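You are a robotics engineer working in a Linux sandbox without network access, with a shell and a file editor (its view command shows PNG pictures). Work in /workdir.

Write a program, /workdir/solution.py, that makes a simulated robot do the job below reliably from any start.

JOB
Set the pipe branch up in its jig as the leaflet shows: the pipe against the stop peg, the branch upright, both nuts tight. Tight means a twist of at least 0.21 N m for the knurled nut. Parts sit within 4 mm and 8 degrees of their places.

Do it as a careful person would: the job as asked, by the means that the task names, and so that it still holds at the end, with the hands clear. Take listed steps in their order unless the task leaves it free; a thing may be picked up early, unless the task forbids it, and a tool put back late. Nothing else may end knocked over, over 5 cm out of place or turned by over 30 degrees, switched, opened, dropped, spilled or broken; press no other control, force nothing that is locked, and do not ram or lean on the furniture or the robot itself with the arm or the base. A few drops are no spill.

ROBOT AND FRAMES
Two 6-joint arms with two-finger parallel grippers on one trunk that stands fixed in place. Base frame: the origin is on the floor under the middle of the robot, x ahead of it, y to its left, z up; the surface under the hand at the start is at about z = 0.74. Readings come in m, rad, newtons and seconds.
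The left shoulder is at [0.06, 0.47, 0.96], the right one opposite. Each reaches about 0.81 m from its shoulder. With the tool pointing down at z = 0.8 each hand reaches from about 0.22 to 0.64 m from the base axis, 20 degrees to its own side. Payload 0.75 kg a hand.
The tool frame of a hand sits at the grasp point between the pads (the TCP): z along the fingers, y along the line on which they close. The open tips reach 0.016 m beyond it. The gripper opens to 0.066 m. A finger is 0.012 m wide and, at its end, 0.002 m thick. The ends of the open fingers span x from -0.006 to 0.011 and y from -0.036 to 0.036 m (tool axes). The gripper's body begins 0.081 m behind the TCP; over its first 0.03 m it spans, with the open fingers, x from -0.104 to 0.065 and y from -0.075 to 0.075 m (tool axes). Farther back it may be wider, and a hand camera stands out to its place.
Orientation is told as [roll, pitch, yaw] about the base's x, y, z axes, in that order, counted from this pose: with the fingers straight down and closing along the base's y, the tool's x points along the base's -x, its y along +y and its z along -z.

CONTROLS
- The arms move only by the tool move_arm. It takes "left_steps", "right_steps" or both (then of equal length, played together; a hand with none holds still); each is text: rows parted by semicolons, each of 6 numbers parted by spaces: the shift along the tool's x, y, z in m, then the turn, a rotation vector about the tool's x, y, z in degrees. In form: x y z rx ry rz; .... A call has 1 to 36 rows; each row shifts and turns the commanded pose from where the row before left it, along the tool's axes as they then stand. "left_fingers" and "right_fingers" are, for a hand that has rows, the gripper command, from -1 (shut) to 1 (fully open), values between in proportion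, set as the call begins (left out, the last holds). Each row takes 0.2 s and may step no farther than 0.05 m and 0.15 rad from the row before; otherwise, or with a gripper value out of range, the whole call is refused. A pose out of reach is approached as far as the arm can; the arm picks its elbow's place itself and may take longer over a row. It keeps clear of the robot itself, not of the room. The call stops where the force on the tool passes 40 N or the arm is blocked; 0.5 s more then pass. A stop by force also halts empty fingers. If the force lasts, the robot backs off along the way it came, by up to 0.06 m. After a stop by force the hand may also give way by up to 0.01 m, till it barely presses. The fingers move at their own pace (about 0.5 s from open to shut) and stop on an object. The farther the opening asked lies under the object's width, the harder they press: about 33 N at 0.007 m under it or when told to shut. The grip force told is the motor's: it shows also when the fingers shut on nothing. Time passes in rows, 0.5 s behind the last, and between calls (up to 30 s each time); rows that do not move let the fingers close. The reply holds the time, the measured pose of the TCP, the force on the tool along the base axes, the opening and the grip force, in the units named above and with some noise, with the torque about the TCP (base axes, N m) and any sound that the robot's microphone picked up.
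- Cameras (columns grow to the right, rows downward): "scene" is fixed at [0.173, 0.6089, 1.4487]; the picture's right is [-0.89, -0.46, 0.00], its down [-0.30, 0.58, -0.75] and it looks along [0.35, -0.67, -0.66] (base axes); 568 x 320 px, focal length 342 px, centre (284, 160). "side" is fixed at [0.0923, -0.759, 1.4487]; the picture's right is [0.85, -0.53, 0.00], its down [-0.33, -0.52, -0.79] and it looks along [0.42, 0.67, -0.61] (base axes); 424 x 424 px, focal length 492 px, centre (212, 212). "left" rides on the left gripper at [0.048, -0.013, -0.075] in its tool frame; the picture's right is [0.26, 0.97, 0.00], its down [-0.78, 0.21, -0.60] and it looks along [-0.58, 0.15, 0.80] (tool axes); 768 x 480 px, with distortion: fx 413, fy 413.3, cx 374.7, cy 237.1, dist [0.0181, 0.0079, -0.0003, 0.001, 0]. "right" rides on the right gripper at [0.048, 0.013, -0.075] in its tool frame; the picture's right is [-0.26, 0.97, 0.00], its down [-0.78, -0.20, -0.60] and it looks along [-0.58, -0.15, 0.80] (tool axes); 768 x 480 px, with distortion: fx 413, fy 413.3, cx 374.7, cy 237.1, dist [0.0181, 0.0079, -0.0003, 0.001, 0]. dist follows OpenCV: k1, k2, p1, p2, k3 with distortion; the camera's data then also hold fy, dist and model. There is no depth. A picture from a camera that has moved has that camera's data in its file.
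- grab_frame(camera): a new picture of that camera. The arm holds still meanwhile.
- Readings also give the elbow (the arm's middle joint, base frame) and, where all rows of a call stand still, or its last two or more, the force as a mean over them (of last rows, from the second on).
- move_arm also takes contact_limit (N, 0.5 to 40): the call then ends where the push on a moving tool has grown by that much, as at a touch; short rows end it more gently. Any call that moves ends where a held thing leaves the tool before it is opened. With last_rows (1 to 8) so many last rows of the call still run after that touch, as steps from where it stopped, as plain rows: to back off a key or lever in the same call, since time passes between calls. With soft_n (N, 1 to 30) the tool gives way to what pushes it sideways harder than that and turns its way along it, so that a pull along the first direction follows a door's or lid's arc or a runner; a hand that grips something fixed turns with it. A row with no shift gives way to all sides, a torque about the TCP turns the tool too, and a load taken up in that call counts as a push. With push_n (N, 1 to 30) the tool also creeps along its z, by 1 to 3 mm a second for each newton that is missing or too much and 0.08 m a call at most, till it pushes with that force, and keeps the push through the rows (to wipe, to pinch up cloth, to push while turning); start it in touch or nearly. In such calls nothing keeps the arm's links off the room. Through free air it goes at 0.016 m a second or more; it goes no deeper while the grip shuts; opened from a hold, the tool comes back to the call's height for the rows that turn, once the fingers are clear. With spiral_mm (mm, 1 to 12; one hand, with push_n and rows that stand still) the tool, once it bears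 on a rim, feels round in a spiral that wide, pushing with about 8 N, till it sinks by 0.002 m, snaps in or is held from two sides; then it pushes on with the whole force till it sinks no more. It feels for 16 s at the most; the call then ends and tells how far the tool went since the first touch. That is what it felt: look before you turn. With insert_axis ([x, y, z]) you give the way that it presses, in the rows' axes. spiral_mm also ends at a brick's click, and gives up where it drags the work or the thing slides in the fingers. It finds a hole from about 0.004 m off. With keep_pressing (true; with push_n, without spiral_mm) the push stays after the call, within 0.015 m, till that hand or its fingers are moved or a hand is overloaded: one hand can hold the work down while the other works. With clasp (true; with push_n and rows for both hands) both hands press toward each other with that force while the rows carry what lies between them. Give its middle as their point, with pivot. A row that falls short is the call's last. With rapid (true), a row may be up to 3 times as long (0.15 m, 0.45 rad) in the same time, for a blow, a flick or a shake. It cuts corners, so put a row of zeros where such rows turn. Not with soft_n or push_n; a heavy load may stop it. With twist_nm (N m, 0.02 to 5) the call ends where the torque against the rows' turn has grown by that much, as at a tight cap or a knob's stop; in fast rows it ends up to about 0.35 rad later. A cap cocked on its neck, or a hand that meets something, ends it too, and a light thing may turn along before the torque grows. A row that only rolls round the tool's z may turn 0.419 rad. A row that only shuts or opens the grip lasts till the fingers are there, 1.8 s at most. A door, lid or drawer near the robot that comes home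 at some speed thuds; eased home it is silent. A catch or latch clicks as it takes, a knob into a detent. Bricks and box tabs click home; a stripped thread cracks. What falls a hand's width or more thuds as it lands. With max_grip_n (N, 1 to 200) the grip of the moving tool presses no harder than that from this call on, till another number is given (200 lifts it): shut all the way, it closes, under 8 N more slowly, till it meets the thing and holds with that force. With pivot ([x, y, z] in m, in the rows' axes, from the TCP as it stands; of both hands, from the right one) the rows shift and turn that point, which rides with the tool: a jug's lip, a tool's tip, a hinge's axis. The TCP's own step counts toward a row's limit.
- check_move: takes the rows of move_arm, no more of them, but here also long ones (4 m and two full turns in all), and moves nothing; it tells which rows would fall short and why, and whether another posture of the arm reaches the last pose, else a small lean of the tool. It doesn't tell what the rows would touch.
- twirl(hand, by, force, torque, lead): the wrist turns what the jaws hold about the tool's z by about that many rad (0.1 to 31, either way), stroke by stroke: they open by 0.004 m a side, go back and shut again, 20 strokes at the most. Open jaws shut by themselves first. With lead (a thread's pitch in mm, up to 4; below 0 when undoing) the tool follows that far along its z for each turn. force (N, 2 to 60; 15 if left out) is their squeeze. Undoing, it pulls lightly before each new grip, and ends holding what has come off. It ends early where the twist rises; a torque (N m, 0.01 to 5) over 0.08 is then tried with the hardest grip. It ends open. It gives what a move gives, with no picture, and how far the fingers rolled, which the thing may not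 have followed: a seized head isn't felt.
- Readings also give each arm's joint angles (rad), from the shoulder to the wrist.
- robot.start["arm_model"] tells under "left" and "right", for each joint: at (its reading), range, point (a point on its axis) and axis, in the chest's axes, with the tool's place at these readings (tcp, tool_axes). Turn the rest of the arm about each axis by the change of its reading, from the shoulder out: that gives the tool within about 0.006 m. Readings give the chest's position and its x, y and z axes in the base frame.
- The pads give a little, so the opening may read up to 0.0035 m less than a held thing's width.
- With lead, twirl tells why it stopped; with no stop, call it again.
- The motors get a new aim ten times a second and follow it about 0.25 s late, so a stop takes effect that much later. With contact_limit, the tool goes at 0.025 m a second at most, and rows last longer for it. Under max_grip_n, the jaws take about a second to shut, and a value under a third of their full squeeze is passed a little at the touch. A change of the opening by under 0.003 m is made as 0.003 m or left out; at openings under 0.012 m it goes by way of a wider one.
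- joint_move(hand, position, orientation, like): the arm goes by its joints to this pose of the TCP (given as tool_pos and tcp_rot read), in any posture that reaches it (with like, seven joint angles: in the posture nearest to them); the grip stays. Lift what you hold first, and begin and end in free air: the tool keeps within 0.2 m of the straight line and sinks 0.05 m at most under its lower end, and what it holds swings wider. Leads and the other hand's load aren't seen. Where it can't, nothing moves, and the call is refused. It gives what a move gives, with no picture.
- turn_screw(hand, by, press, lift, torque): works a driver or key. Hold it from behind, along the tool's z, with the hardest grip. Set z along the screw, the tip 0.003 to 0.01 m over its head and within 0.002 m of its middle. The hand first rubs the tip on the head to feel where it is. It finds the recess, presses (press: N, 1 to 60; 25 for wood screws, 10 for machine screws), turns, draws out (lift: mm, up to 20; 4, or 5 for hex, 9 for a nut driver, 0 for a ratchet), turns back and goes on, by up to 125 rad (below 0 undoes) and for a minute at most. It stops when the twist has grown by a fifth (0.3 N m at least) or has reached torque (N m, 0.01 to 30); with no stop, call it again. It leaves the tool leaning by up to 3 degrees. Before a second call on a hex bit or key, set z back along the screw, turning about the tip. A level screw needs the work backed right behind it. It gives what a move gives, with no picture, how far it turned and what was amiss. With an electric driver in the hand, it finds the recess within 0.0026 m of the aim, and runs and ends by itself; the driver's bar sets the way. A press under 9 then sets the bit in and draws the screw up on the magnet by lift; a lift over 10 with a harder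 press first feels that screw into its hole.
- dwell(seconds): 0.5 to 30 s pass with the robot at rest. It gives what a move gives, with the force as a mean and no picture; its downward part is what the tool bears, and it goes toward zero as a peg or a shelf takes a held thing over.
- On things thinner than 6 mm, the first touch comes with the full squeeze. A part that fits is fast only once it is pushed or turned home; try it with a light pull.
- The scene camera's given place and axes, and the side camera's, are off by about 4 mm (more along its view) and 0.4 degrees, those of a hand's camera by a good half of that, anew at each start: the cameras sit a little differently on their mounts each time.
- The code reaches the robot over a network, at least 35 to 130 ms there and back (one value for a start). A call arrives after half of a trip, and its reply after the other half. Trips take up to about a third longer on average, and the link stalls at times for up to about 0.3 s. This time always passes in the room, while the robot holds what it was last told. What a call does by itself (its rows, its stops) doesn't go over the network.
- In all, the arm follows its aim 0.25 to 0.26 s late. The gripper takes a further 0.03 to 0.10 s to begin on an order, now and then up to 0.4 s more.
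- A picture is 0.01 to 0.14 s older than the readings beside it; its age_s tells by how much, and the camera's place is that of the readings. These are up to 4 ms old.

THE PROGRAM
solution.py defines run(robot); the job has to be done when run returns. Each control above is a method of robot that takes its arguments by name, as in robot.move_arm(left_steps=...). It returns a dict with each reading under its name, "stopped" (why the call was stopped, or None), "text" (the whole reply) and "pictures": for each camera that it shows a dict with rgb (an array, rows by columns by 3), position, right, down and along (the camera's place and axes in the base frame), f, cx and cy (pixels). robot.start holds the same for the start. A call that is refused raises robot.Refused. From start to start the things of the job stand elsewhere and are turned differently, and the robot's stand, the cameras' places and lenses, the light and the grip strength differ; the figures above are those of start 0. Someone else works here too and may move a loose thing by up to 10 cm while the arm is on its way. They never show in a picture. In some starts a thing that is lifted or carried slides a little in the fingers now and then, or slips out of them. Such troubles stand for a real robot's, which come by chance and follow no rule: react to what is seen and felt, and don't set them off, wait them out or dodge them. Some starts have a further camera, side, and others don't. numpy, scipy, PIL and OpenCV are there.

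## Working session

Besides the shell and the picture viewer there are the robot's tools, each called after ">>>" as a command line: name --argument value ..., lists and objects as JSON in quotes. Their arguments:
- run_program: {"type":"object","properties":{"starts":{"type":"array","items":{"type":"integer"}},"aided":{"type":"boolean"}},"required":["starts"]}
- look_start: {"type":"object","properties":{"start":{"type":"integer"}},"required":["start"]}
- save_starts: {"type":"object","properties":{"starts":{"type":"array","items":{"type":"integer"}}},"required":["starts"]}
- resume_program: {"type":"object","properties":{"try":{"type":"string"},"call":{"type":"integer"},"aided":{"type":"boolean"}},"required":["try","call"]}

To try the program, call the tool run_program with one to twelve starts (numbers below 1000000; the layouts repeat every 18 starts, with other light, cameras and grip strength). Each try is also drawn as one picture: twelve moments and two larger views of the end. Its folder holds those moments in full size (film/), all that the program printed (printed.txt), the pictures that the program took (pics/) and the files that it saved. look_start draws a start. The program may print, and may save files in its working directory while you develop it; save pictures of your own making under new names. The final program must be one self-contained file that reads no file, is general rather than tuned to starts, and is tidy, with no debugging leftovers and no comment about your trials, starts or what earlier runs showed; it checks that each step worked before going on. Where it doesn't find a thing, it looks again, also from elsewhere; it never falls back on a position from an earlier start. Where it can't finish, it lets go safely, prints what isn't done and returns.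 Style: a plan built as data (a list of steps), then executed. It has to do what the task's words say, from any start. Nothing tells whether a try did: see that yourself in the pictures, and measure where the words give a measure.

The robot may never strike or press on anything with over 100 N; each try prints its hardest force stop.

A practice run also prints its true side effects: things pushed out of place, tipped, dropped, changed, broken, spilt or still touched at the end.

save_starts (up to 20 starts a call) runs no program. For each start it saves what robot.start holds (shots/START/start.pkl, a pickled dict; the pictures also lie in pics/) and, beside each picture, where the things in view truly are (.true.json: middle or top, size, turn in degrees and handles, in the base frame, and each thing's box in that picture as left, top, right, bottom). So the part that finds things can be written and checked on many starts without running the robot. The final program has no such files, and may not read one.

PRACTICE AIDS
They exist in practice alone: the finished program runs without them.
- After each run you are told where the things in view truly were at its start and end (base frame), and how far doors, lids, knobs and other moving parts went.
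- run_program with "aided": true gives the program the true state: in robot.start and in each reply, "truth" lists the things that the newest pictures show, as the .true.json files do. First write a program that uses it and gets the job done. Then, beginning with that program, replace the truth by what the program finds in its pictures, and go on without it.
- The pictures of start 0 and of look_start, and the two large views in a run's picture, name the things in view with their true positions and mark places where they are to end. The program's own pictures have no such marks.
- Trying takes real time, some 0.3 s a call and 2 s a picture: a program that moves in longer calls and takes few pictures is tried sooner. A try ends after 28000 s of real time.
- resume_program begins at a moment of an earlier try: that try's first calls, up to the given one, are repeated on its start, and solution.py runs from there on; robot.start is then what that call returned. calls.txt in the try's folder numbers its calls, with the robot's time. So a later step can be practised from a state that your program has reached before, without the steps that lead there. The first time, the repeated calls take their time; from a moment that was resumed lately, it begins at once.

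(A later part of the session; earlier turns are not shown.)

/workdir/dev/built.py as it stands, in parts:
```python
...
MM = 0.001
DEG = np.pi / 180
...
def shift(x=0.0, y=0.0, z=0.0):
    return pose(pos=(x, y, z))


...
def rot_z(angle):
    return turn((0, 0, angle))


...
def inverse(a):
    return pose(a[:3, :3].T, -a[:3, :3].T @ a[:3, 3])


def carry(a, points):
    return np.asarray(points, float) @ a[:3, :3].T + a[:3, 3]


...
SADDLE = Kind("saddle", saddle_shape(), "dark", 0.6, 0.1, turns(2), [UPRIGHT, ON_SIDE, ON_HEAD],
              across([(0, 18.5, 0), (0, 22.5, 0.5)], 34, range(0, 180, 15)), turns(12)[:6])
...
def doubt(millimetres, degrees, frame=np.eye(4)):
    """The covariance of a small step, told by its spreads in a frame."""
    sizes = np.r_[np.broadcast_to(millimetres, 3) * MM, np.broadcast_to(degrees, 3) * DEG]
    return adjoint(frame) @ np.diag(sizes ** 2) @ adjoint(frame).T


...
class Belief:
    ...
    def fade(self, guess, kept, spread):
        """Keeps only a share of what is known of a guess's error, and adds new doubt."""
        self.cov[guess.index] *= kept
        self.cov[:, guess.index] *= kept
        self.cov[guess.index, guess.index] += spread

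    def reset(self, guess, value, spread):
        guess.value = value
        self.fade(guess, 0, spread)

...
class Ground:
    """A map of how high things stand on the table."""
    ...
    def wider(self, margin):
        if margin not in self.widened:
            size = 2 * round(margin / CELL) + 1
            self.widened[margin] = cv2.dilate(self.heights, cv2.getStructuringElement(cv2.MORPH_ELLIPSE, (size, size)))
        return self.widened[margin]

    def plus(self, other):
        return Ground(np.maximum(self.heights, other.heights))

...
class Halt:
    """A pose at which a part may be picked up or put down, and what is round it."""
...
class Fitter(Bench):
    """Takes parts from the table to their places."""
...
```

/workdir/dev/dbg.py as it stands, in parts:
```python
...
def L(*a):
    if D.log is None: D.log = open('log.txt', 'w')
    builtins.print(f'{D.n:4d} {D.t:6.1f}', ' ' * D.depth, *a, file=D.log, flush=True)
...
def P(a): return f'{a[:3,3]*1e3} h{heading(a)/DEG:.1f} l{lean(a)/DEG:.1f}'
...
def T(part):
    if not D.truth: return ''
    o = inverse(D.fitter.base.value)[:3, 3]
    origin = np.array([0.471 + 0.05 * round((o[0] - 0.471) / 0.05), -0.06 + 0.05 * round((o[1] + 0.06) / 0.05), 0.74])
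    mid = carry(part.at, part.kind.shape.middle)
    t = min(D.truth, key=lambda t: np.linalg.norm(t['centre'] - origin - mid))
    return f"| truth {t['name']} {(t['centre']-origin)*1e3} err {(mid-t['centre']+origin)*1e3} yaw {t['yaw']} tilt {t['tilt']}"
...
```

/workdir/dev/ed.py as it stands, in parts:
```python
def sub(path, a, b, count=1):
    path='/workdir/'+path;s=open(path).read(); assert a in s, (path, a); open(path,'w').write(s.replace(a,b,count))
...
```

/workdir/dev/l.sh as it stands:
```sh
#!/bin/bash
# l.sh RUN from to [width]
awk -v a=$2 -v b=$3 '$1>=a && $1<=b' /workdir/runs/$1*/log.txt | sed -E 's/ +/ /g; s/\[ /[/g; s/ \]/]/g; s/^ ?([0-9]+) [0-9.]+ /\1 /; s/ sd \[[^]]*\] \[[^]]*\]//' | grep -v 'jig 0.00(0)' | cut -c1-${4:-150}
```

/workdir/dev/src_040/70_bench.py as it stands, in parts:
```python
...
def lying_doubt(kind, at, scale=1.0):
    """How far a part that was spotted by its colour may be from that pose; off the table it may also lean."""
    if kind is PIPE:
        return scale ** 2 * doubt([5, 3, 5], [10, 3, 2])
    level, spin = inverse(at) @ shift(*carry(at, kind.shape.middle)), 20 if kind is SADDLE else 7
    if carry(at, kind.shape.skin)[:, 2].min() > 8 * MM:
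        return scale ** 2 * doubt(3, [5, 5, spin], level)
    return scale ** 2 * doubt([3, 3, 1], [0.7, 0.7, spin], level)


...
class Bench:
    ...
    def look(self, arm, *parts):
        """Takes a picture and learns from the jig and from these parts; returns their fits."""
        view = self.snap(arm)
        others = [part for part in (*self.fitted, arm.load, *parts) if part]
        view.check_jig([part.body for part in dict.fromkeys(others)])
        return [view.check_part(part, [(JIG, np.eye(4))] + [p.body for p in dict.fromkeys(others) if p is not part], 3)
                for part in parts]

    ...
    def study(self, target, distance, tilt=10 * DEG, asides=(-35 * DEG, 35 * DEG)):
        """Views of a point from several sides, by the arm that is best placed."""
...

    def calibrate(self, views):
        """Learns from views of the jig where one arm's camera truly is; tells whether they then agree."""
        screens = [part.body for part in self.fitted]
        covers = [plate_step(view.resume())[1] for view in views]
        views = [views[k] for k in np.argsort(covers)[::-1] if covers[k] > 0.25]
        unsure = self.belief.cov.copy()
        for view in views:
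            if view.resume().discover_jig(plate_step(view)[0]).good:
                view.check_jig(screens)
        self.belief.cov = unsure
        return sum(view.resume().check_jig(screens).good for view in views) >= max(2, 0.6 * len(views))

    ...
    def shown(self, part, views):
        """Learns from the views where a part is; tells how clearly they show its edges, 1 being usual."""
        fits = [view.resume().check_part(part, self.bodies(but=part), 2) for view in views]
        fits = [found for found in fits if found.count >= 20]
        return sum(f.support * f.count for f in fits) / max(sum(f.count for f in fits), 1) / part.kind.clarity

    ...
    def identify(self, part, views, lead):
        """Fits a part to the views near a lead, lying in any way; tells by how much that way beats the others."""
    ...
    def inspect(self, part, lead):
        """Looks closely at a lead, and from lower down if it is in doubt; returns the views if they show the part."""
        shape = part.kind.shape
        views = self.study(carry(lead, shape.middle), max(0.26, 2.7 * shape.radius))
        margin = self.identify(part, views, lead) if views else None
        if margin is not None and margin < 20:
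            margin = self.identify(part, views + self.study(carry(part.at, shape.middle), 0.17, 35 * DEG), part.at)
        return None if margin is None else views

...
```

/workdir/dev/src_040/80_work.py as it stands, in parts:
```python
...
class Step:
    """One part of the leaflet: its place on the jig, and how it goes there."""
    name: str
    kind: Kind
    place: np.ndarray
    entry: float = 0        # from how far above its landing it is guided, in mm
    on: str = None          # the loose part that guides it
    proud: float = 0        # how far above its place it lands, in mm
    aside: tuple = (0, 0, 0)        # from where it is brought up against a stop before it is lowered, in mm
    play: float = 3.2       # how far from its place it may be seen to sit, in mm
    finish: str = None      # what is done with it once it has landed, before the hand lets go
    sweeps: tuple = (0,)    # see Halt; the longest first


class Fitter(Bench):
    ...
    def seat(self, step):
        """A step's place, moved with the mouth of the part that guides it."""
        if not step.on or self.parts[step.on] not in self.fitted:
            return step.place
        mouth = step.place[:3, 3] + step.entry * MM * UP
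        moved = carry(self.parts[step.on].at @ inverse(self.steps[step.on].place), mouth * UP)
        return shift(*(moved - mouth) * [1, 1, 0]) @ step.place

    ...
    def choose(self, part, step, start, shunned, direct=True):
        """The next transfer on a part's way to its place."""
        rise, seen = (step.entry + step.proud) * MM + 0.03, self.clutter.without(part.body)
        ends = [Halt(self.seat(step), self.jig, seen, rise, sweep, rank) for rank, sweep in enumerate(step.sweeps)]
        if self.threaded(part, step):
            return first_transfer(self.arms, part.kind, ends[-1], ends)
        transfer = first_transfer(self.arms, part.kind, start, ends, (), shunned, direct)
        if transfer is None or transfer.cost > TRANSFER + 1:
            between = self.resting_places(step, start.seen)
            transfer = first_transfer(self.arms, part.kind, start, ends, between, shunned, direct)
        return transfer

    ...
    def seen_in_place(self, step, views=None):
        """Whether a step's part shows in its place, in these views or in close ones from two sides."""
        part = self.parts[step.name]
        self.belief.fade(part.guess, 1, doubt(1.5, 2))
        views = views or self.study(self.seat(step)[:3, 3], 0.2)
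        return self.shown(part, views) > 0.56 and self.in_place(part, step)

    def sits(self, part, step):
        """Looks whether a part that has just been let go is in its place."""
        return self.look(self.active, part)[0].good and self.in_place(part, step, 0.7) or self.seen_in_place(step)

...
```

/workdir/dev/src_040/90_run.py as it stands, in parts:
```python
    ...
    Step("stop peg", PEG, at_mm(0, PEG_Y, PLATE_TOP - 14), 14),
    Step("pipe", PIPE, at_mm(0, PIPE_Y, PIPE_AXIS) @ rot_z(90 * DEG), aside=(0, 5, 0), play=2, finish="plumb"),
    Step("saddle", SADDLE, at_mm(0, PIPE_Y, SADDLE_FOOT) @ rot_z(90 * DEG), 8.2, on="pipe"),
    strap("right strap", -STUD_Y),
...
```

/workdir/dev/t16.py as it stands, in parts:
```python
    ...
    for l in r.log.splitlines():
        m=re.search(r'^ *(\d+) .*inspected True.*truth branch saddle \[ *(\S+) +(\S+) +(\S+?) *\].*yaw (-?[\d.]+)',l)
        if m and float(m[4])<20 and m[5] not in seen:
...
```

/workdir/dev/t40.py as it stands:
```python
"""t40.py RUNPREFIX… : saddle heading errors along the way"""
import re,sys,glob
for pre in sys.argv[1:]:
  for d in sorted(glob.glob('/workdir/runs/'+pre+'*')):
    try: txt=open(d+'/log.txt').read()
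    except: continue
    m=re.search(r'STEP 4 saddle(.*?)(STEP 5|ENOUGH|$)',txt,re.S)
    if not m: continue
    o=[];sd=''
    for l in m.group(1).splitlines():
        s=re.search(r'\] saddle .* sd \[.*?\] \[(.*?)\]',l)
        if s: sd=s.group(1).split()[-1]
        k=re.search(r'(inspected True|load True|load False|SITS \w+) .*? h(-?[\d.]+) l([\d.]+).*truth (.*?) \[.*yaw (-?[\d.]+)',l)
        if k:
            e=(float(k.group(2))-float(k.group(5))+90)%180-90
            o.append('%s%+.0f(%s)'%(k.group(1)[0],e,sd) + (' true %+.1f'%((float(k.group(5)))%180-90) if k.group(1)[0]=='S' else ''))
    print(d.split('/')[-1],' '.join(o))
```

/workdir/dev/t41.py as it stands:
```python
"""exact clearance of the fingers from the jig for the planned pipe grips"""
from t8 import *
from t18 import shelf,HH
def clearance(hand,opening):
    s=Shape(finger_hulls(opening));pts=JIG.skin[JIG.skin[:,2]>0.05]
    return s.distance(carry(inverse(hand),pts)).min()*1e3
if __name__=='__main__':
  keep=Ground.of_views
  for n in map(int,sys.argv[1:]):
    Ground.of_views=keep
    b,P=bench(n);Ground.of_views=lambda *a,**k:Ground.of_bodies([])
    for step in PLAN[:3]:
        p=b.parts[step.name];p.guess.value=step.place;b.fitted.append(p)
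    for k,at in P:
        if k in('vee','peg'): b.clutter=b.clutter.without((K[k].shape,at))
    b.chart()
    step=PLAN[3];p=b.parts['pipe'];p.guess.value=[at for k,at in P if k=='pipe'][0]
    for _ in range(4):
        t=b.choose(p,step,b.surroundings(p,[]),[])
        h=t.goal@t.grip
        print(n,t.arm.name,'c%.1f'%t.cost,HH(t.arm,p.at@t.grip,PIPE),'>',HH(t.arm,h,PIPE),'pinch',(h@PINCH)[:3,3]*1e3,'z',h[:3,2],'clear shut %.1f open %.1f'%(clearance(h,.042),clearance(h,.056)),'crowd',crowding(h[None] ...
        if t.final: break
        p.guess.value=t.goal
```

```bash
cd /workdir/dev && export OMP_NUM_THREADS=1 && python - <<'EOF'
from ed import *
sub('src/80_work.py','''    play: float = 3.2 ''','''    berth: float = 0        # the further room that the hand should leave round the jig there, in mm
    play: float = 3.2 ''')
sub('src/80_work.py','''        ends = [Halt(self.seat(step), self.jig, seen, rise''','''        if step.berth:
            seen = seen.plus(Ground(self.jig.wider(step.berth * MM) + step.berth * MM))
        ends = [Halt(self.seat(step), self.jig, seen, rise''')
sub('src/90_run.py','''rot_z(90 * DEG), aside=(0, 5, 0), play=2, finish="plumb"),''','''rot_z(90 * DEG), aside=(0, 5, 0), berth=6, play=2,
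         finish="plumb"),''')
EOF
python t41.py $(seq 0 17) | sed 's/crowd.*//'; sed -n 1,140p ../src/40_arm.py | sed -n '/def reserve/,/^class/p'
```

```text
0 right c5.5 t20 r2 s60 > t15 r0 s71 pinch [ 0.  -1.1 57.9] z [ 0.    0.26 -0.97] clear shut 12.2 open 12.2 
1 right c7.1 t17 r10 s60 > t18 r10 s74 pinch [ 0.  -1.1 57.9] z [ 0.17  0.26 -0.95] clear shut 14.0 open 14.0 
2 right c8.5 t24 r10 s57 > t25 r10 s76 pinch [ 0.  -1.1 57.9] z [ 0.16  0.38 -0.91] clear shut 6.5 open 6.5 
3 right c8.4 t24 r10 s57 > t25 r10 s76 pinch [ 0.  -1.1 57.9] z [ 0.16  0.38 -0.91] clear shut 6.5 open 6.5 
4 right c13.4 t36 r21 s53 > t36 r20 s78 pinch [ 0.  -1.1 57.9] z [ 0.3   0.5  -0.81] clear shut 3.0 open 2.4 
5 right c12.8 t25 r18 s57 > t25 r20 s79 pinch [ -0.  -13.1  57.9] z [ 0.33  0.26 -0.91] clear shut 5.3 open 5.3 
6 right c8.7 t18 r11 s51 > t25 r20 s76 pinch [ 0.  -1.1 57.9] z [ 0.33  0.26 -0.91] clear shut 16.2 open 16.2 
7 right c8.3 t13 r8 s55 > t7 r0 s71 pinch [ -0.  -13.1  57.9] z [ 0.    0.13 -0.99] clear shut 8.1 open 8.1 
8 right c13.5 t25 r21 s65 > t25 r20 s75 pinch [ -0.  -13.1  57.9] z [ 0.33  0.26 -0.91] clear shut 5.3 open 5.3 
9 right c8.7 t24 r10 s57 > t25 r10 s77 pinch [ 0.  -1.1 57.9] z [ 0.16  0.38 -0.91] clear shut 6.5 open 6.5 
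10 right c11.3 t15 r9 s66 > t18 r10 s77 pinch [ 0.  -1.1 57.9] z [ 0.17  0.26 -0.95] clear shut 14.0 open 14.0 
11 right c10.1 t7 r-3 s57 > t21 r20 s77 pinch [-0.  -1.1 57.9] z [ 0.34  0.13 -0.93] clear shut 22.0 open 22.0 
12 right c28.7 t18 r-17 s65 > t31 r30 s75 pinch [-0.   8.9 57.9] z [ 0.5  -0.13 -0.86] clear shut 26.4 open 26.4 
12 right c12.6 t22 r0 s74 > t30 r20 s71 pinch [-0.  -1.1 57.9] z [ 0.32  0.38 -0.87] clear shut 9.6 open 9.6 
13 right c9.4 t21 r21 s47 > t20 r20 s71 pinch [ 0.  -1.1 57.9] z [ 0.34 -0.   -0.94] clear shut 26.9 open 26.9 
14 right c5.4 t10 r3 s60 > t8 r0 s72 pinch [ 0.  -1.1 57.9] z [ 0.    0.13 -0.99] clear shut 23.4 open 23.4 
15 right c20.7 t24 r-19 s47 > t33 r30 s64 pinch [ 0.   8.9 57.9] z [ 0.48  0.26 -0.84] clear shut 28.2 open 28.2 
15 right c9.4 t18 r-10 s70 > t33 r30 s64 pinch [ 0.  -1.1 57.9] z [ 0.48  0.26 -0.84] clear shut 18.6 open 18.6 
16 right c5.2 t18 r10 s51 > t18 r10 s70 pinch [ 0.  -1.1 57.9] z [ 0.17  0.26 -0.95] clear shut 14.0 open 14.0 
17 right c12.8 t18 r10 s62 > t18 r10 s77 pinch [ -0.  -13.1  57.9] z [ 0.17  0.26 -0.95] clear shut 2.4 open 2.4 
def reserve(q, mass):
    """By how much more the shoulder's command may lead it in a lift before its motor has no more to give."""
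    return 0.063 - 0.092 * burdens(q, mass)[0]


class Arm:
```

```bash
cd /workdir/dev && export OMP_NUM_THREADS=1 && python - <<'EOF'
from ed import *
sub('src/70_bench.py','''        if margin is not None and margin < 20:
''','''        if margin is not None and (margin < 20 or part.kind is SADDLE):       # its heading shows only from the side
''')
sub('src/70_bench.py','''    level, spin = inverse(at) @ shift(*carry(at, kind.shape.middle)), 20 if kind is SADDLE else 7
''','''    level, spin = inverse(at) @ shift(*carry(at, kind.shape.middle)), 20 if kind is SADDLE and scale > 0.5 else 7
''')
EOF
cd /workdir && cat > dev/e10.py <<'EOF'
# after the saddle: low views with a wide prior
_do2 = Fitter.do
def do2(self, step, early=False):
    _do2(self, step, early)
    if step.kind is SADDLE and not early:
        part = self.parts[step.name]; keep = part.guess.value
        for dist, tilt in ((0.17, 35), (0.2, 10)):
            views = self.study(self.seat(step)[:3, 3], dist, tilt * DEG)
            for off in (0, 9, -9):
                self.belief.reset(part.guess, keep @ rot_z(off * DEG), doubt(1.5, [2, 2, 10]))
                e = self.shown(part, views)
                L(f'LOWCHECK tilt {tilt} off {off} views {len(views)} edges {e:.2f} {P(part.at)} sd {np.sqrt(self.belief.cov[part.guess.index, part.guess.index][5,5])/DEG:.1f}', T(part))
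Fitter.do = do2
EOF
python dev/mk.py dev/dbg.py dev/e10.py UPTO=5
```

```text
2482 lines
```

>>> run_program --starts '[100,46,112,113,116,125,115,108]' --aided true

```text
start 100: the program ran to its end; ended at 528 s after 311 calls; force stops 0; side effects: none; picture: runs/042_start100/film.png
truly, at the start (base frame, m): vee block middle [0.33, -0.11, 0.757], turned 53.0 degrees; clamp strap middle [0.669, -0.294, 0.745], turned -170.0 degrees; vee block middle [0.304, -0.32, 0.757], turned -170.0 degrees; clamp strap middle [0.57, -0.449, 0.745], turned -101.0 degrees; drilled pipe middle [0.58, -0.35, 0.767], turned -87.0 degrees; stop peg middle [0.582, 0.258, 0.771], turned -36.0 degrees; branch saddle middle [0.317, 0.269, 0.755], turned -109.0 degrees; short branch pipe middle [0.656, 0.162, 0.77], turned 156.0 degrees; pipe flange middle [0.479, 0.257, 0.749], turned 33.0 degrees; knurled nut middle [0.343, 0.065, 0.748], turned 130.0 degrees; knurled nut middle [0.519, 0.36, 0.748], turned 132.0 degrees
truly, at the end (base frame, m): vee block middle [0.521, -0.108, 0.773], turned -90.0 degrees; clamp strap middle [0.669, -0.294, 0.745], turned -170.0 degrees; vee block middle [0.521, 0.088, 0.773], turned 90.0 degrees; clamp strap middle [0.57, -0.449, 0.745], turned -101.0 degrees; drilled pipe middle [0.521, -0.008, 0.798], turned -90.0 degrees; stop peg middle [0.521, -0.139, 0.773], turned -34.0 degrees; branch saddle middle [0.521, -0.009, 0.826], turned 90.0 degrees; short branch pipe middle [0.656, 0.162, 0.77], turned 156.0 degrees; pipe flange middle [0.479, 0.257, 0.749], turned 33.0 degrees; knurled nut middle [0.343, 0.065, 0.748], turned 130.0 degrees; knurled nut middle [0.519, 0.36, 0.748], turned 132.0 degrees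; leaflet middle [0.799, 0.028, 0.873], turned -94.0 degrees; scrap tray middle [0.531, -0.55, 0.754], turned -90.0 degrees

start 46: the program ran to its end; ended at 563 s after 327 calls; force stops 0; side effects: none; picture: runs/042_start46/film.png
truly, at the start (base frame, m): vee block middle [0.33, -0.11, 0.757], turned 53.0 degrees; clamp strap middle [0.669, -0.294, 0.745], turned -170.0 degrees; vee block middle [0.304, -0.32, 0.757], turned -170.0 degrees; clamp strap middle [0.57, -0.449, 0.745], turned -101.0 degrees; drilled pipe middle [0.58, -0.35, 0.767], turned -87.0 degrees; stop peg middle [0.582, 0.258, 0.771], turned -36.0 degrees; branch saddle middle [0.317, 0.269, 0.755], turned -109.0 degrees; short branch pipe middle [0.656, 0.162, 0.77], turned 156.0 degrees; pipe flange middle [0.479, 0.257, 0.749], turned 33.0 degrees; knurled nut middle [0.343, 0.065, 0.748], turned 130.0 degrees; knurled nut middle [0.519, 0.36, 0.748], turned 132.0 degrees
truly, at the end (base frame, m): vee block middle [0.521, -0.108, 0.773], turned 90.0 degrees; clamp strap middle [0.669, -0.294, 0.745], turned -170.0 degrees; vee block middle [0.521, 0.088, 0.773], turned -90.0 degrees; clamp strap middle [0.57, -0.449, 0.745], turned -101.0 degrees; drilled pipe middle [0.521, -0.01, 0.798], turned -90.0 degrees; stop peg middle [0.521, -0.139, 0.773], turned -56.0 degrees; branch saddle middle [0.522, -0.011, 0.826], turned 90.0 degrees; short branch pipe middle [0.656, 0.162, 0.77], turned 156.0 degrees; pipe flange middle [0.479, 0.257, 0.749], turned 33.0 degrees; knurled nut middle [0.343, 0.065, 0.748], turned 130.0 degrees; knurled nut middle [0.519, 0.36, 0.748], turned 132.0 degrees; leaflet middle [0.799, 0.028, 0.873], turned -94.0 degrees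; scrap tray middle [0.531, -0.55, 0.754], turned -90.0 degrees

start 112: the program ran to its end; ended at 515 s after 291 calls; force stops 0; side effects: none; picture: runs/042_start112/film.png
truly, at the start (base frame, m): vee block middle [0.721, -0.332, 0.757], turned 16.0 degrees; clamp strap middle [0.715, -0.442, 0.745], turned 7.0 degrees; vee block middle [0.583, -0.326, 0.757], turned -111.0 degrees; clamp strap middle [0.65, -0.156, 0.745], turned -6.0 degrees; drilled pipe middle [0.399, -0.197, 0.761], turned -94.0 degrees; stop peg middle [0.582, 0.249, 0.771], turned 114.0 degrees; branch saddle middle [0.52, 0.267, 0.755], turned -113.0 degrees; short branch pipe middle [0.647, 0.13, 0.77], turned 41.0 degrees; pipe flange middle [0.369, 0.103, 0.749], turned -81.0 degrees; knurled nut middle [0.578, 0.314, 0.748], turned 175.0 degrees; knurled nut middle [0.348, 0.286, 0.748], turned -87.0 degrees; square tube leg middle [0.395, 0.845, 0.795], turned -90.0 degrees; square tube leg middle [0.515, 0.54, 0.795], turned -90.0 degrees; square tube leg middle [0.395, 0.935, 0.795], turned -90.0 degrees; cross rib middle [0.57, 0.716, 0.769], turned 0.0 degrees; short apron middle [0.57, 0.682, 0.769], turned 0.0 degrees
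truly, at the end (base frame, m): vee block middle [0.521, 0.138, 0.773], turned 90.0 degrees; clamp strap middle [0.715, -0.442, 0.745], turned 7.0 degrees; vee block middle [0.521, -0.058, 0.773], turned -90.0 degrees; clamp strap middle [0.65, -0.156, 0.745], turned -6.0 degrees; drilled pipe middle [0.521, 0.038, 0.798], turned 90.0 degrees; stop peg middle [0.521, -0.09, 0.773], turned 127.0 degrees; branch saddle middle [0.521, 0.037, 0.826], turned -89.0 degrees; short branch pipe middle [0.647, 0.13, 0.77], turned 41.0 degrees; pipe flange middle [0.369, 0.103, 0.749], turned -81.0 degrees; knurled nut middle [0.578, 0.314, 0.748], turned 175.0 degrees; knurled nut middle [0.348, 0.286, 0.748], turned -87.0 degrees; leaflet middle [0.824, 0.101, 0.873], turned -86.0 degrees

start 113: the program ran to its end; ended at 453 s after 255 calls; force stops 0; side effects: none; picture: runs/042_start113/film.png
truly, at the start (base frame, m): vee block middle [0.32, 0.022, 0.757], turned -1.0 degrees; clamp strap middle [0.714, -0.251, 0.745], turned -94.0 degrees; vee block middle [0.405, 0.036, 0.757], turned 174.0 degrees; clamp strap middle [0.555, -0.311, 0.745], turned 27.0 degrees; drilled pipe middle [0.459, -0.285, 0.767], turned -10.0 degrees; stop peg middle [0.641, 0.269, 0.771], turned 131.0 degrees; branch saddle middle [0.313, 0.221, 0.755], turned 92.0 degrees; short branch pipe middle [0.546, 0.273, 0.77], turned 128.0 degrees; pipe flange middle [0.472, 0.383, 0.749], turned 149.0 degrees; knurled nut middle [0.407, 0.176, 0.748], turned -159.0 degrees; knurled nut middle [0.597, 0.27, 0.748], turned 94.0 degrees; square tube leg middle [0.515, 0.54, 0.795], turned -90.0 degrees
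truly, at the end (base frame, m): vee block middle [0.521, 0.138, 0.773], turned 90.0 degrees; clamp strap middle [0.714, -0.251, 0.745], turned -94.0 degrees; vee block middle [0.521, -0.058, 0.773], turned 90.0 degrees; clamp strap middle [0.555, -0.311, 0.745], turned 27.0 degrees; drilled pipe middle [0.521, 0.038, 0.798], turned 90.0 degrees; stop peg middle [0.521, -0.09, 0.773], turned 124.0 degrees; branch saddle middle [0.521, 0.037, 0.826], turned -90.0 degrees; short branch pipe middle [0.546, 0.273, 0.77], turned 128.0 degrees; pipe flange middle [0.472, 0.383, 0.749], turned 149.0 degrees; knurled nut middle [0.407, 0.176, 0.748], turned -159.0 degrees; knurled nut middle [0.597, 0.27, 0.748], turned 94.0 degrees; leaflet middle [0.831, 0.054, 0.873], turned -79.0 degrees; scrap tray middle [0.531, -0.5, 0.754], turned -90.0 degrees

start 116: the program ran to its end; ended at 468 s after 291 calls; force stops 0; side effects: none; picture: runs/042_start116/film.png
truly, at the start (base frame, m): vee block middle [0.682, -0.307, 0.757], turned -173.0 degrees; clamp strap middle [0.341, -0.168, 0.745], turned -88.0 degrees; vee block middle [0.348, -0.049, 0.757], turned 145.0 degrees; clamp strap middle [0.755, -0.335, 0.745], turned -5.0 degrees; drilled pipe middle [0.495, -0.364, 0.764], turned 19.0 degrees; stop peg middle [0.546, 0.215, 0.771], turned -43.0 degrees; branch saddle middle [0.397, 0.226, 0.755], turned -29.0 degrees; short branch pipe middle [0.505, 0.281, 0.77], turned 56.0 degrees; pipe flange middle [0.575, 0.373, 0.749], turned 116.0 degrees; knurled nut middle [0.327, 0.066, 0.748], turned -97.0 degrees; knurled nut middle [0.49, 0.36, 0.748], turned 43.0 degrees
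truly, at the end (base frame, m): vee block middle [0.521, -0.108, 0.773], turned -90.0 degrees; clamp strap middle [0.341, -0.168, 0.745], turned -88.0 degrees; vee block middle [0.521, 0.088, 0.773], turned 90.0 degrees; clamp strap middle [0.755, -0.335, 0.745], turned -5.0 degrees; drilled pipe middle [0.521, -0.012, 0.798], turned 90.0 degrees; stop peg middle [0.521, -0.14, 0.773], turned -40.0 degrees; branch saddle middle [0.522, -0.012, 0.826], turned -90.0 degrees; short branch pipe middle [0.505, 0.281, 0.77], turned 56.0 degrees; pipe flange middle [0.575, 0.373, 0.749], turned 116.0 degrees; knurled nut middle [0.327, 0.066, 0.748], turned -97.0 degrees; knurled nut middle [0.49, 0.36, 0.748], turned 43.0 degrees; leaflet middle [0.834, -0.018, 0.873], turned -95.0 degrees

start 125: the program ran to its end; ended at 428 s after 259 calls; force stops 0; side effects: none; picture: runs/042_start125/film.png
truly, at the start (base frame, m): vee block middle [0.325, -0.047, 0.757], turned 164.0 degrees; clamp strap middle [0.574, -0.338, 0.745], turned 15.0 degrees; vee block middle [0.523, -0.166, 0.757], turned -76.0 degrees; clamp strap middle [0.308, -0.2, 0.745], turned 135.0 degrees; drilled pipe middle [0.437, -0.244, 0.764], turned 0.0 degrees; stop peg middle [0.617, 0.385, 0.771], turned -80.0 degrees; branch saddle middle [0.356, 0.297, 0.755], turned 98.0 degrees; short branch pipe middle [0.517, 0.259, 0.77], turned 67.0 degrees; pipe flange middle [0.5, 0.326, 0.749], turned -173.0 degrees; knurled nut middle [0.356, 0.161, 0.748], turned -9.0 degrees; knurled nut middle [0.457, 0.249, 0.748], turned -104.0 degrees
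truly, at the end (base frame, m): vee block middle [0.471, 0.138, 0.773], turned -90.0 degrees; clamp strap middle [0.574, -0.338, 0.745], turned 15.0 degrees; vee block middle [0.471, -0.058, 0.773], turned -90.0 degrees; clamp strap middle [0.308, -0.2, 0.745], turned 135.0 degrees; drilled pipe middle [0.471, 0.041, 0.798], turned -90.0 degrees; stop peg middle [0.471, -0.089, 0.773], turned -101.0 degrees; branch saddle middle [0.471, 0.041, 0.826], turned 91.0 degrees; short branch pipe middle [0.517, 0.259, 0.77], turned 67.0 degrees; pipe flange middle [0.5, 0.326, 0.749], turned -173.0 degrees; knurled nut middle [0.356, 0.161, 0.748], turned -9.0 degrees; knurled nut middle [0.457, 0.249, 0.748], turned -104.0 degrees; leaflet middle [0.737, 0.0, 0.873], turned -76.0 degrees; scrap tray middle [0.481, -0.5, 0.754], turned -90.0 degrees

start 115: the program ran to its end; ended at 508 s after 294 calls; force stops 0; side effects: none; picture: runs/042_start115/film.png
truly, at the start (base frame, m): vee block middle [0.338, -0.061, 0.757], turned 12.0 degrees; clamp strap middle [0.517, -0.352, 0.745], turned 87.0 degrees; vee block middle [0.587, -0.27, 0.757], turned 18.0 degrees; clamp strap middle [0.346, -0.4, 0.745], turned 89.0 degrees; drilled pipe middle [0.434, -0.427, 0.767], turned 173.0 degrees; stop peg middle [0.505, 0.195, 0.771], turned 85.0 degrees; branch saddle middle [0.601, 0.098, 0.755], turned 156.0 degrees; short branch pipe middle [0.59, -0.003, 0.77], turned 105.0 degrees; pipe flange middle [0.695, 0.186, 0.749], turned -71.0 degrees; knurled nut middle [0.26, 0.009, 0.748], turned 145.0 degrees; knurled nut middle [0.344, 0.257, 0.748], turned -133.0 degrees; square tube leg middle [0.465, 0.44, 0.795], turned -90.0 degrees
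truly, at the end (base frame, m): vee block middle [0.471, 0.038, 0.773], turned 90.0 degrees; clamp strap middle [0.517, -0.352, 0.745], turned 87.0 degrees; vee block middle [0.471, -0.158, 0.773], turned 90.0 degrees; clamp strap middle [0.346, -0.4, 0.745], turned 89.0 degrees; drilled pipe middle [0.471, -0.061, 0.798], turned -90.0 degrees; stop peg middle [0.471, -0.189, 0.773], turned 81.0 degrees; branch saddle middle [0.471, -0.062, 0.826], turned 90.0 degrees; short branch pipe middle [0.338, 0.069, 0.77], turned 60.0 degrees; pipe flange middle [0.695, 0.186, 0.749], turned -71.0 degrees; knurled nut middle [0.26, 0.009, 0.748], turned 145.0 degrees; knurled nut middle [0.344, 0.257, 0.748], turned -133.0 degrees; leaflet middle [0.741, -0.175, 0.873], turned -90.0 degrees; scrap tray middle [0.481, -0.6, 0.754], turned -90.0 degrees

start 108: the program ran to its end; ended at 481 s after 295 calls; force stops 0; side effects: none; picture: runs/042_start108/film.png
truly, at the start (base frame, m): vee block middle [0.588, -0.187, 0.757], turned 160.0 degrees; clamp strap middle [0.525, -0.309, 0.745], turned -27.0 degrees; vee block middle [0.602, -0.404, 0.757], turned 170.0 degrees; clamp strap middle [0.289, -0.27, 0.745], turned -141.0 degrees; drilled pipe middle [0.507, -0.358, 0.771], turned -85.0 degrees; stop peg middle [0.591, 0.287, 0.771], turned -12.0 degrees; branch saddle middle [0.39, -0.118, 0.755], turned -84.0 degrees; short branch pipe middle [0.623, 0.05, 0.77], turned -110.0 degrees; pipe flange middle [0.494, 0.179, 0.749], turned -118.0 degrees; knurled nut middle [0.41, 0.182, 0.748], turned -35.0 degrees; knurled nut middle [0.389, 0.272, 0.748], turned 98.0 degrees; square tube leg middle [0.465, 0.44, 0.795], turned -90.0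 degrees
truly, at the end (base frame, m): vee block middle [0.471, 0.038, 0.773], turned 90.0 degrees; clamp strap middle [0.525, -0.309, 0.745], turned -28.0 degrees; vee block middle [0.471, -0.158, 0.773], turned -90.0 degrees; clamp strap middle [0.289, -0.27, 0.745], turned -141.0 degrees; drilled pipe middle [0.471, -0.059, 0.798], turned -90.0 degrees; stop peg middle [0.471, -0.189, 0.773], turned -27.0 degrees; branch saddle middle [0.471, -0.059, 0.826], turned -90.0 degrees; short branch pipe middle [0.623, 0.05, 0.77], turned -110.0 degrees; pipe flange middle [0.494, 0.179, 0.749], turned -118.0 degrees; knurled nut middle [0.41, 0.182, 0.748], turned -35.0 degrees; knurled nut middle [0.389, 0.272, 0.748], turned 98.0 degrees; leaflet middle [0.781, -0.07, 0.873], turned -94.0 degrees; square tube leg middle [0.465, 0.44, 0.795], turned -90.0 degrees; short apron middle [0.52, 0.514, 0.769], turned 0.0 degrees; square tube leg middle [0.345, 0.745, 0.795], turned -90.0 degrees; square tube leg middle [0.555, 0.44, 0.795], turned -90.0 degrees
```

```bash
cd /workdir && python dev/t40.py 042; for s in 100 112 125; do echo == $s; grep LOWCHECK runs/042_start$s/log.txt | sed -E 's/ +/ /g; s/\| truth.*yaw/yaw/; s/\[[^]]*\]//' | cut -c1-110; done; for s in 100 125 108; do echo == $s;  dev/l.sh 042_start$s 0 1000 200 | sed -n '/STEP 3/,/STEP 4/p' | sed -n '/INSERT/,$p' | grep -E 'load|inch|crept|SUNK|SITS|PLUMB' | tail -9 | sed -E 's/\(.*\)>\([^)]*\)//' | cut -c1-150; done
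```

```text
042_start100 i-1(3.7) l-1(1.5) l-1(1.6) l-1(1.6) l-0(1.6) S-1(2.) true +0.0
042_start108 i+0(2.2) l-0(1.5) l-0(1.4) l-0(1.4) l-0(1.4) S-0(2.) true +0.0
042_start112 i-1(2.4) l-2(1.4) l-0(1.8) l-1(1.6) l-1(1.5) S-1(1.9) true +1.0
042_start113 i+0(2.1) l-0(1.5) l+0(1.6) l-0(1.6) l+0(1.6) S+0(2.) true +0.0
042_start115 i+1(2.) l+1(1.5) l+1(1.6) l+1(1.6) l+0(1.6) S+0(2.) true +0.0
042_start116 i+0(2.) l-1(1.3) l-1(1.2) l-0(1.1) l-1(1.1) S+0(1.9) true +0.0
042_start125 i-1(2.3) l-0(1.5) l-1(1.4) l-1(1.4) l-1(1.4) S-1(2.) true +1.0
042_start46 i-1(3.7) l-0(1.5) l-1(1.6) l-1(1.6) l-0(1.6) S-0(2.) true +0.0
== 100
 307 520.8 LOWCHECK tilt 35 off 0 views 2 edges 1.08  h-90.1 l0.1 sd 2.0 yaw 90.0 tilt 0
 307 520.8 LOWCHECK tilt 35 off 9 views 2 edges 1.08  h-89.7 l0.1 sd 2.0 yaw 90.0 tilt 0
 307 520.8 LOWCHECK tilt 35 off -9 views 2 edges 1.08  h-90.5 l0.1 sd 2.0 yaw 90.0 tilt 0
 311 528.1 LOWCHECK tilt 10 off 0 views 2 edges 0.97  h-90.1 l0.2 sd 3.4 yaw 90.0 tilt 0
 311 528.1 LOWCHECK tilt 10 off 9 views 2 edges 0.97  h-89.0 l0.2 sd 3.4 yaw 90.0 tilt 0
 311 528.1 LOWCHECK tilt 10 off -9 views 2 edges 0.96  h-91.1 l0.2 sd 3.4 yaw 90.0 tilt 0
== 112
 287 506.2 LOWCHECK tilt 35 off 0 views 2 edges 1.29  h90.3 l0.1 sd 1.9 yaw -89.0 tilt 0
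 287 506.2 LOWCHECK tilt 35 off 9 views 2 edges 1.29  h90.6 l0.1 sd 1.9 yaw -89.0 tilt 0
 287 506.2 LOWCHECK tilt 35 off -9 views 2 edges 1.29  h89.9 l0.1 sd 1.9 yaw -89.0 tilt 0
 291 514.6 LOWCHECK tilt 10 off 0 views 2 edges 1.07  h90.3 l0.4 sd 4.2 yaw -89.0 tilt 0
 291 514.6 LOWCHECK tilt 10 off 9 views 2 edges 1.07  h91.9 l0.4 sd 4.1 yaw -89.0 tilt 0
 291 514.6 LOWCHECK tilt 10 off -9 views 2 edges 1.07  h88.7 l0.5 sd 4.2 yaw -89.0 tilt 0
== 125
 255 419.9 LOWCHECK tilt 35 off 0 views 2 edges 1.39  h90.1 l0.2 sd 1.9 yaw 91.0 tilt 0
 255 419.9 LOWCHECK tilt 35 off 9 views 2 edges 1.38  h90.4 l0.2 sd 1.9 yaw 91.0 tilt 0
 255 419.9 LOWCHECK tilt 35 off -9 views 2 edges 1.39  h89.8 l0.2 sd 1.9 yaw 91.0 tilt 0
 259 427.5 LOWCHECK tilt 10 off 0 views 2 edges 1.16  h89.3 l0.4 sd 4.2 yaw 91.0 tilt 0
 259 427.5 LOWCHECK tilt 10 off 9 views 2 edges 1.16  h90.8 l0.4 sd 4.2 yaw 91.0 tilt 0
 259 427.5 LOWCHECK tilt 10 off -9 views 2 edges 1.16  h87.6 l0.5 sd 4.3 yaw 91.0 tilt 0
== 100
247 load True [0. 0.1 58.4] h90.0 l0.4 | truth drilled pipe [0. -0. 58.] err [0. 0.1 0.4] yaw -90.0 tilt 0
247 PLUMB
248 inch  [1.4 0.8 56.2] tilt18 roll10 lag [1.2 0.6 5.8] F [1.4 1.1 10.] w 42.9
249 inch  [1.2 -1.1 55.9] tilt17 roll10 lag [1. 1.3 5.8] F [-5.4 -6.3 1.6] w 42.9
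250 inch  [1.4 -0.9 56.] tilt17 roll10 lag [0.3 2. 5.7] F [3.4 2. 5.7] w 42.9
251 inch  [1.4 -0.9 56.] tilt17 roll10 lag [-0.4 2.5 5.9] F [2.7 1.1 8.] w 42.9
252 inch  [1.4 -0.9 56.] tilt17 roll10 lag [-1. 3.1 5.9] F [2.9 0.7 7.3] w 42.9
253 inch  [0.7 0.3 56.1] tilt17 roll10 lag [-1.7 3.6 5.9] F [3.5 2.7 8.8] w 42.9
257 SITS True [-0.4 -1. 58.7] h90.0 l0.2 | truth drilled pipe [0. -1. 58.] err [-0.4 0. 0.7] yaw -90.0 tilt 0
== 125
202 inch  [0.9 -13.4 56.3] tilt17 roll9 lag [3.9 5.4 15.1] F [-6.3 -7. -1.6] w 42.8
203 inch  [1.6 -12.6 56.] tilt18 roll9 lag [3.1 4.8 13.3] F [-1.6 -2. 2.7] w 42.8
204 inch  [1.1 -11.5 56.7] tilt18 roll9 lag [1.9 4.1 11.1] F [-8.5 -9.6 1.5] w 42.8
205 inch  [1.2 -11.3 56.2] tilt18 roll9 lag [1.3 3. 8.8] F [-7. -8.1 2.5] w 42.8
206 inch  [1.5 -11.5 56.1] tilt18 roll9 lag [0.4 1.7 6.5] F [3.4 3.9 7.8] w 42.8
206 SUNK [1.1 1.2 -0.2] Fz 7.8
207 load True [0. -0.2 58.] h90.0 l0.2 | truth drilled pipe [0. -1. 58.] err [0. 0.8 -0.] yaw -90.0 tilt 0
207 PLUMB
211 SITS True [-0.1 -0.5 58.4] h90.0 l0.2 | truth drilled pipe [0. -1. 58.] err [-0.1 0.5 0.4] yaw -90.0 tilt 0
== 108
242 inch  [-0.2 0.9 57.3] tilt13 roll0 lag [3.2 1.9 4.8] F [-4.1 -3.2 4.3] w 42.3
243 inch  [0.1 1.2 57.4] tilt13 roll0 lag [3.2 1.2 2.9] F [-3.4 -3.4 7.9] w 42.3
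243 SUNK [-0. 1. 0.4] Fz 7.9
244 load True [0.1 -0.1 58.2] h90.2 l0.3 | truth drilled pipe [0. -1. 58.] err [0.1 0.9 0.2] yaw -90.0 tilt 0
244 PLUMB
245 inch  [0.7 0.7 57.4] tilt13 roll0 lag [3. 0.5 3.] F [-4.4 -3.7 8.] w 42.3
246 inch  [0.7 0.7 57.4] tilt13 roll0 lag [2.6 0.1 2.9] F [-4.6 -2.8 5.1] w 42.3
247 inch  [0.4 0.9 58.2] tilt13 roll-0 lag [2.3 -0.2 2.9] F [-4.5 -3.7 2.4] w 42.3
251 SITS True [0.1 -0.3 58.6] h90.1 l0.2 | truth drilled pipe [0. -1. 58.] err [0.1 0.7 0.6] yaw -90.0 tilt 0
```

```bash
cd /workdir && for s in 100 108; do echo == $s;  dev/l.sh 042_start$s 0 1000 250 | sed -n '/STEP 4/,$p' | sed -n '/INSERT/,$p' | grep -E '\] pipe|load|inch|crept|SUNK|SINK|SITS|LET_GO|glide|hover|fingers|stir' | sed -E 's/\(.*\)>\([^)]*\)//; s/step \[[^]]*\] \[[^]]*\]//; s/ err \[[^]]*\]//; s/truth branch saddle/T/; s/tilt[0-9]+ roll-?[0-9]+ //' | cut -c1-130 | tail -32; done
```

```text
== 100
277 load True [-1. 1.8 106.6] h-90.1 l0.4 | T [-2. 2. 122.] yaw 91.0 tilt 0
278 hover 12 over [-0.6 -0.4 96.4] -> [-0. -3. 107.5] tilt22 roll1 lag [1.1 -2.5 7.9] F [1.5 -1.1 1.] w 33.4 miss -1 -5 7 -5 -5 3
279 [279] pipe 0.62(267)  -> [-0.1 -1.6 58.4] h90.1 l1.0
279 load True [0.8 -3.2 87.2] h-89.9 l0.8 | T [0. -2. 102.] yaw 91.0 tilt 1
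280 inch  [-1.4 -0.3 95.3] lag [1.5 -2.4 10.7] F [1.9 -2.2 0.3] w 33.4
281 inch  [-1.3 -0.7 95.6] lag [2.4 -1.8 11.4] F [-2.7 2.8 -1.3] w 33.4
282 inch  [-1.3 -0.7 95.6] lag [3. -1.2 11.6] F [0. -1.3 0.3] w 33.4
283 inch  [-1. -0.6 95.6] lag [3.8 -0.9 12.1] F [-0.9 0.5 0.8] w 33.4
284 inch  [-1.9 -0.1 92.5] lag [4.7 -0.7 13.8] F [2.2 -3.9 0.2] w 33.4
285 inch  [-2.1 -0.2 91.9] lag [5.5 -0.3 14.1] F [-1.8 0.4 -1.8] w 33.4
286 inch  [-1.9 -1. 93.3] lag [6.3 0.3 14.1] F [-6.4 4.6 -1.1] w 33.4
287 inch  [-1.3 -0.3 92.5] lag [7. 1.6 13.9] F [-2.5 0.4 -0.1] w 33.4
288 inch  [-1.3 -0.3 92.5] lag [7.2 2.2 13.8] F [-2.6 0.3 -0.5] w 33.4
289 inch  [0.3 1.3 91.9] lag [6.1 0.9 15.] F [1. -2.2 -0.6] w 33.4
290 inch  [0.3 1.3 91.2] lag [4.9 0.2 15.] F [2.5 -5.1 1.4] w 33.4
291 inch  [0.2 1.9 90.2] lag [3.9 -0.9 16.4] F [3.6 -5.2 5.4] w 33.4
292 inch  [0.2 1.9 89.6] lag [2.6 -1.9 16.4] F [3.4 -4.7 5.3] w 33.4
293 inch  [0. 1.5 90.4] lag [1.4 -2.6 16.1] F [1.9 -1.9 2.2] w 33.4
294 inch  [-0.8 2.3 90.4] lag [1.1 -3.7 15.6] F [-1. 3.2 -1.9] w 33.4
295 inch  [-0.7 2.4 90.5] lag [0.6 -5.1 15.9] F [-3.5 3.8 -2.6] w 33.4
295 crept 1.9 -5.6
295 SINK
296 inch  [-1. 1. 93.] lag [0.9 -4.3 11.7] F [-0.2 0.9 0.6] w 33.4
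297 inch  [-1.1 1. 90.9] lag [0.9 -4.2 9.4] F [-3.7 4.3 0.3] w 33.4
298 inch  [-0. 0.2 90.8] lag [0.2 -3.7 8.8] F [0.5 1.1 6.1] w 33.4
298 SUNK [0.4 0.4 1.6] Fz 6.1
299 load True [-0.2 0.5 71.2] h-90.5 l0.6 | T [0. 1. 86.] yaw 90.0 tilt 0
299 LET_GO
300 fingers 0.06 grip 0.1 -> [-1.4 1.5 88.3] lag [0.3 -3.6 9.1] F [-2.6 2.3 1.3] w 59.4
301 glide to [-10.7 7. 116.3] -> [-11.3 6.8 116.] tilt21 roll-0 lag [2. -4.2 35.7] F [6.7 -7.8 0.] w 59.4
302 glide to [-20.7 12.2 154.] -> [-21. 11.2 154.] tilt21 roll-0 lag [-0.5 -2. 33.9] F [5.4 -6.5 -1.2] w 59.4
303 SITS True [-0.2 0.7 71.3] h-90.6 l0.9 | T [0. 1. 86.] yaw 90.0 tilt 0
== 108
272 [272] pipe 0.70(317)  -> [-0.1 -0.6 58.4] h90.2 l0.2
272 load True [-1. 0.9 109.] h89.8 l0.4 | T [-1. 1. 124.] yaw -90.0 tilt 0
273 hover 12 over [1.2 0.5 95.2] -> [2.6 1.4 106.1] tilt8 roll0 lag [3. 0.4 5.8] F [1.1 0.5 1.3] w 33.3 miss 1 2 -7 -1 3 -4
274 [274] pipe 0.60(237)  -> [-0.1 -0.6 58.3] h90.2 l0.2
274 load True [1.6 1.8 88.6] h89.7 l1.1 | T [2. 2. 104.] yaw -90.0 tilt 1
275 inch  [1.5 0.4 100.] lag [3. 1.1 6.3] F [-0.2 0.2 0.4] w 33.3
276 inch  [1.3 0.2 97.2] lag [3.5 2. 8.4] F [-3.8 -4.7 -0.3] w 33.3
276 crept 0.6 2.0
276 SINK
277 inch  [1.8 0.9 96.6] lag [2.8 1.4 7.7] F [1. 2.5 -0.1] w 33.3
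278 inch  [0.9 -0.6 92.3] lag [2.6 1.8 8.6] F [-6. -6.2 -1.3] w 33.3
279 inch  [1.3 -0.1 90.6] lag [2.5 1.6 6.2] F [0.4 0.2 1.5] w 33.3
280 inch  [1.3 -0.1 90.] lag [2.3 1.4 4.5] F [-3.1 -2. 2.8] w 33.3
281 inch  [0.9 -0.4 88.] lag [3. 1.3 4.6] F [-3.6 -1.9 5.3] w 33.3
282 inch  [0.9 -0.4 88.] lag [2.9 1.2 2.7] F [-1.1 -0.6 10.6] w 33.3
282 SUNK [-0.4 -0.9 -0.] Fz 10.6
283 load True [0.1 -0.2 71.3] h89.8 l0.0 | T [0. 0. 86.] yaw -90.0 tilt 0
283 LET_GO
284 fingers 0.06 grip 0.1 -> [2.7 -0.9 86.3] lag [1.6 1.5 3.9] F [1.7 1.1 10.6] w 59.9
285 glide to [-1.3 -0.6 116.] -> [-0. -0.1 117.8] tilt8 roll-0 lag [2.4 5. 33.7] F [4.5 3.6 -2.1] w 60.5
286 glide to [-4.2 0. 157.5] -> [-4.6 -0.4 156.7] tilt8 roll-0 lag [1.6 4.3 35.6] F [1.1 -1. -2.9] w 60.5
287 SITS True [0.5 0.8 71.1] h89.8 l0.6 | T [0. 1. 86.] yaw -90.0 tilt 0
```

```bash
cd /workdir/dev && export OMP_NUM_THREADS=1 && python - <<'EOF'
from ed import *
sub('src/90_run.py','''8.2, on="pipe"),''','''8.2, on="pipe", finish="plumb"),''')
sub('src/70_bench.py','''    def calibrate(self, views):''','''    def side_views(self, part):
        """Close views from low down, which show how a part lies and which way the saddle's mouth runs."""
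        return self.study(carry(part.at, part.kind.shape.middle), 0.17, 35 * DEG)

    def calibrate(self, views):''')
sub('src/70_bench.py','''(margin < 20 or part.kind is SADDLE):       # its heading shows only from the side
            margin = self.identify(part, views + self.study(carry(part.at, shape.middle), 0.17, 35 * DEG), part.at)''','''(margin < 20 or part.kind is SADDLE):
            margin = self.identify(part, views + self.side_views(part), part.at)''')
sub('src/80_work.py','''        return self.look(self.active, part)[0].good and''','''        if part.kind is SADDLE:
            self.belief.fade(part.guess, 1, doubt(0, [0, 0, 10]))
            return self.seen_in_place(step, self.side_views(part))
        return self.look(self.active, part)[0].good and''')
EOF
cd /workdir; sed -n '/def inch/,/def stir/p' src/40_arm.py; python dev/mk.py dev/dbg.py
```

```text
    def inch(self, turns):
        """Turns the joints' command slowly."""
        step = self.jacobian(self.joints) @ turns
        count = int(max(np.linalg.norm(step[:3]) / (1.2 * MM), np.linalg.norm(step[3:]) / 0.006)) + 1
        self.move(np.linspace(self.command, self.command + turns, count + 1)[1:])

    def lower(self, depth, turns):
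        """Dips the hand while other joints turn, first taking up what the shoulder's friction would swallow."""
        idle = (self.joints + self.leads(self.joints)[1] - self.command)[1] - 0.008
        self.inch(turns + self.dip(depth) + np.eye(6)[1] * max(idle, 0) * (depth > 0))

    def push(self, key, way, joints=BUT_ELBOW):
        self.inch(self.turns_for(key, way, joints=joints))

    def stir(self, key, radius):
2470 lines
```

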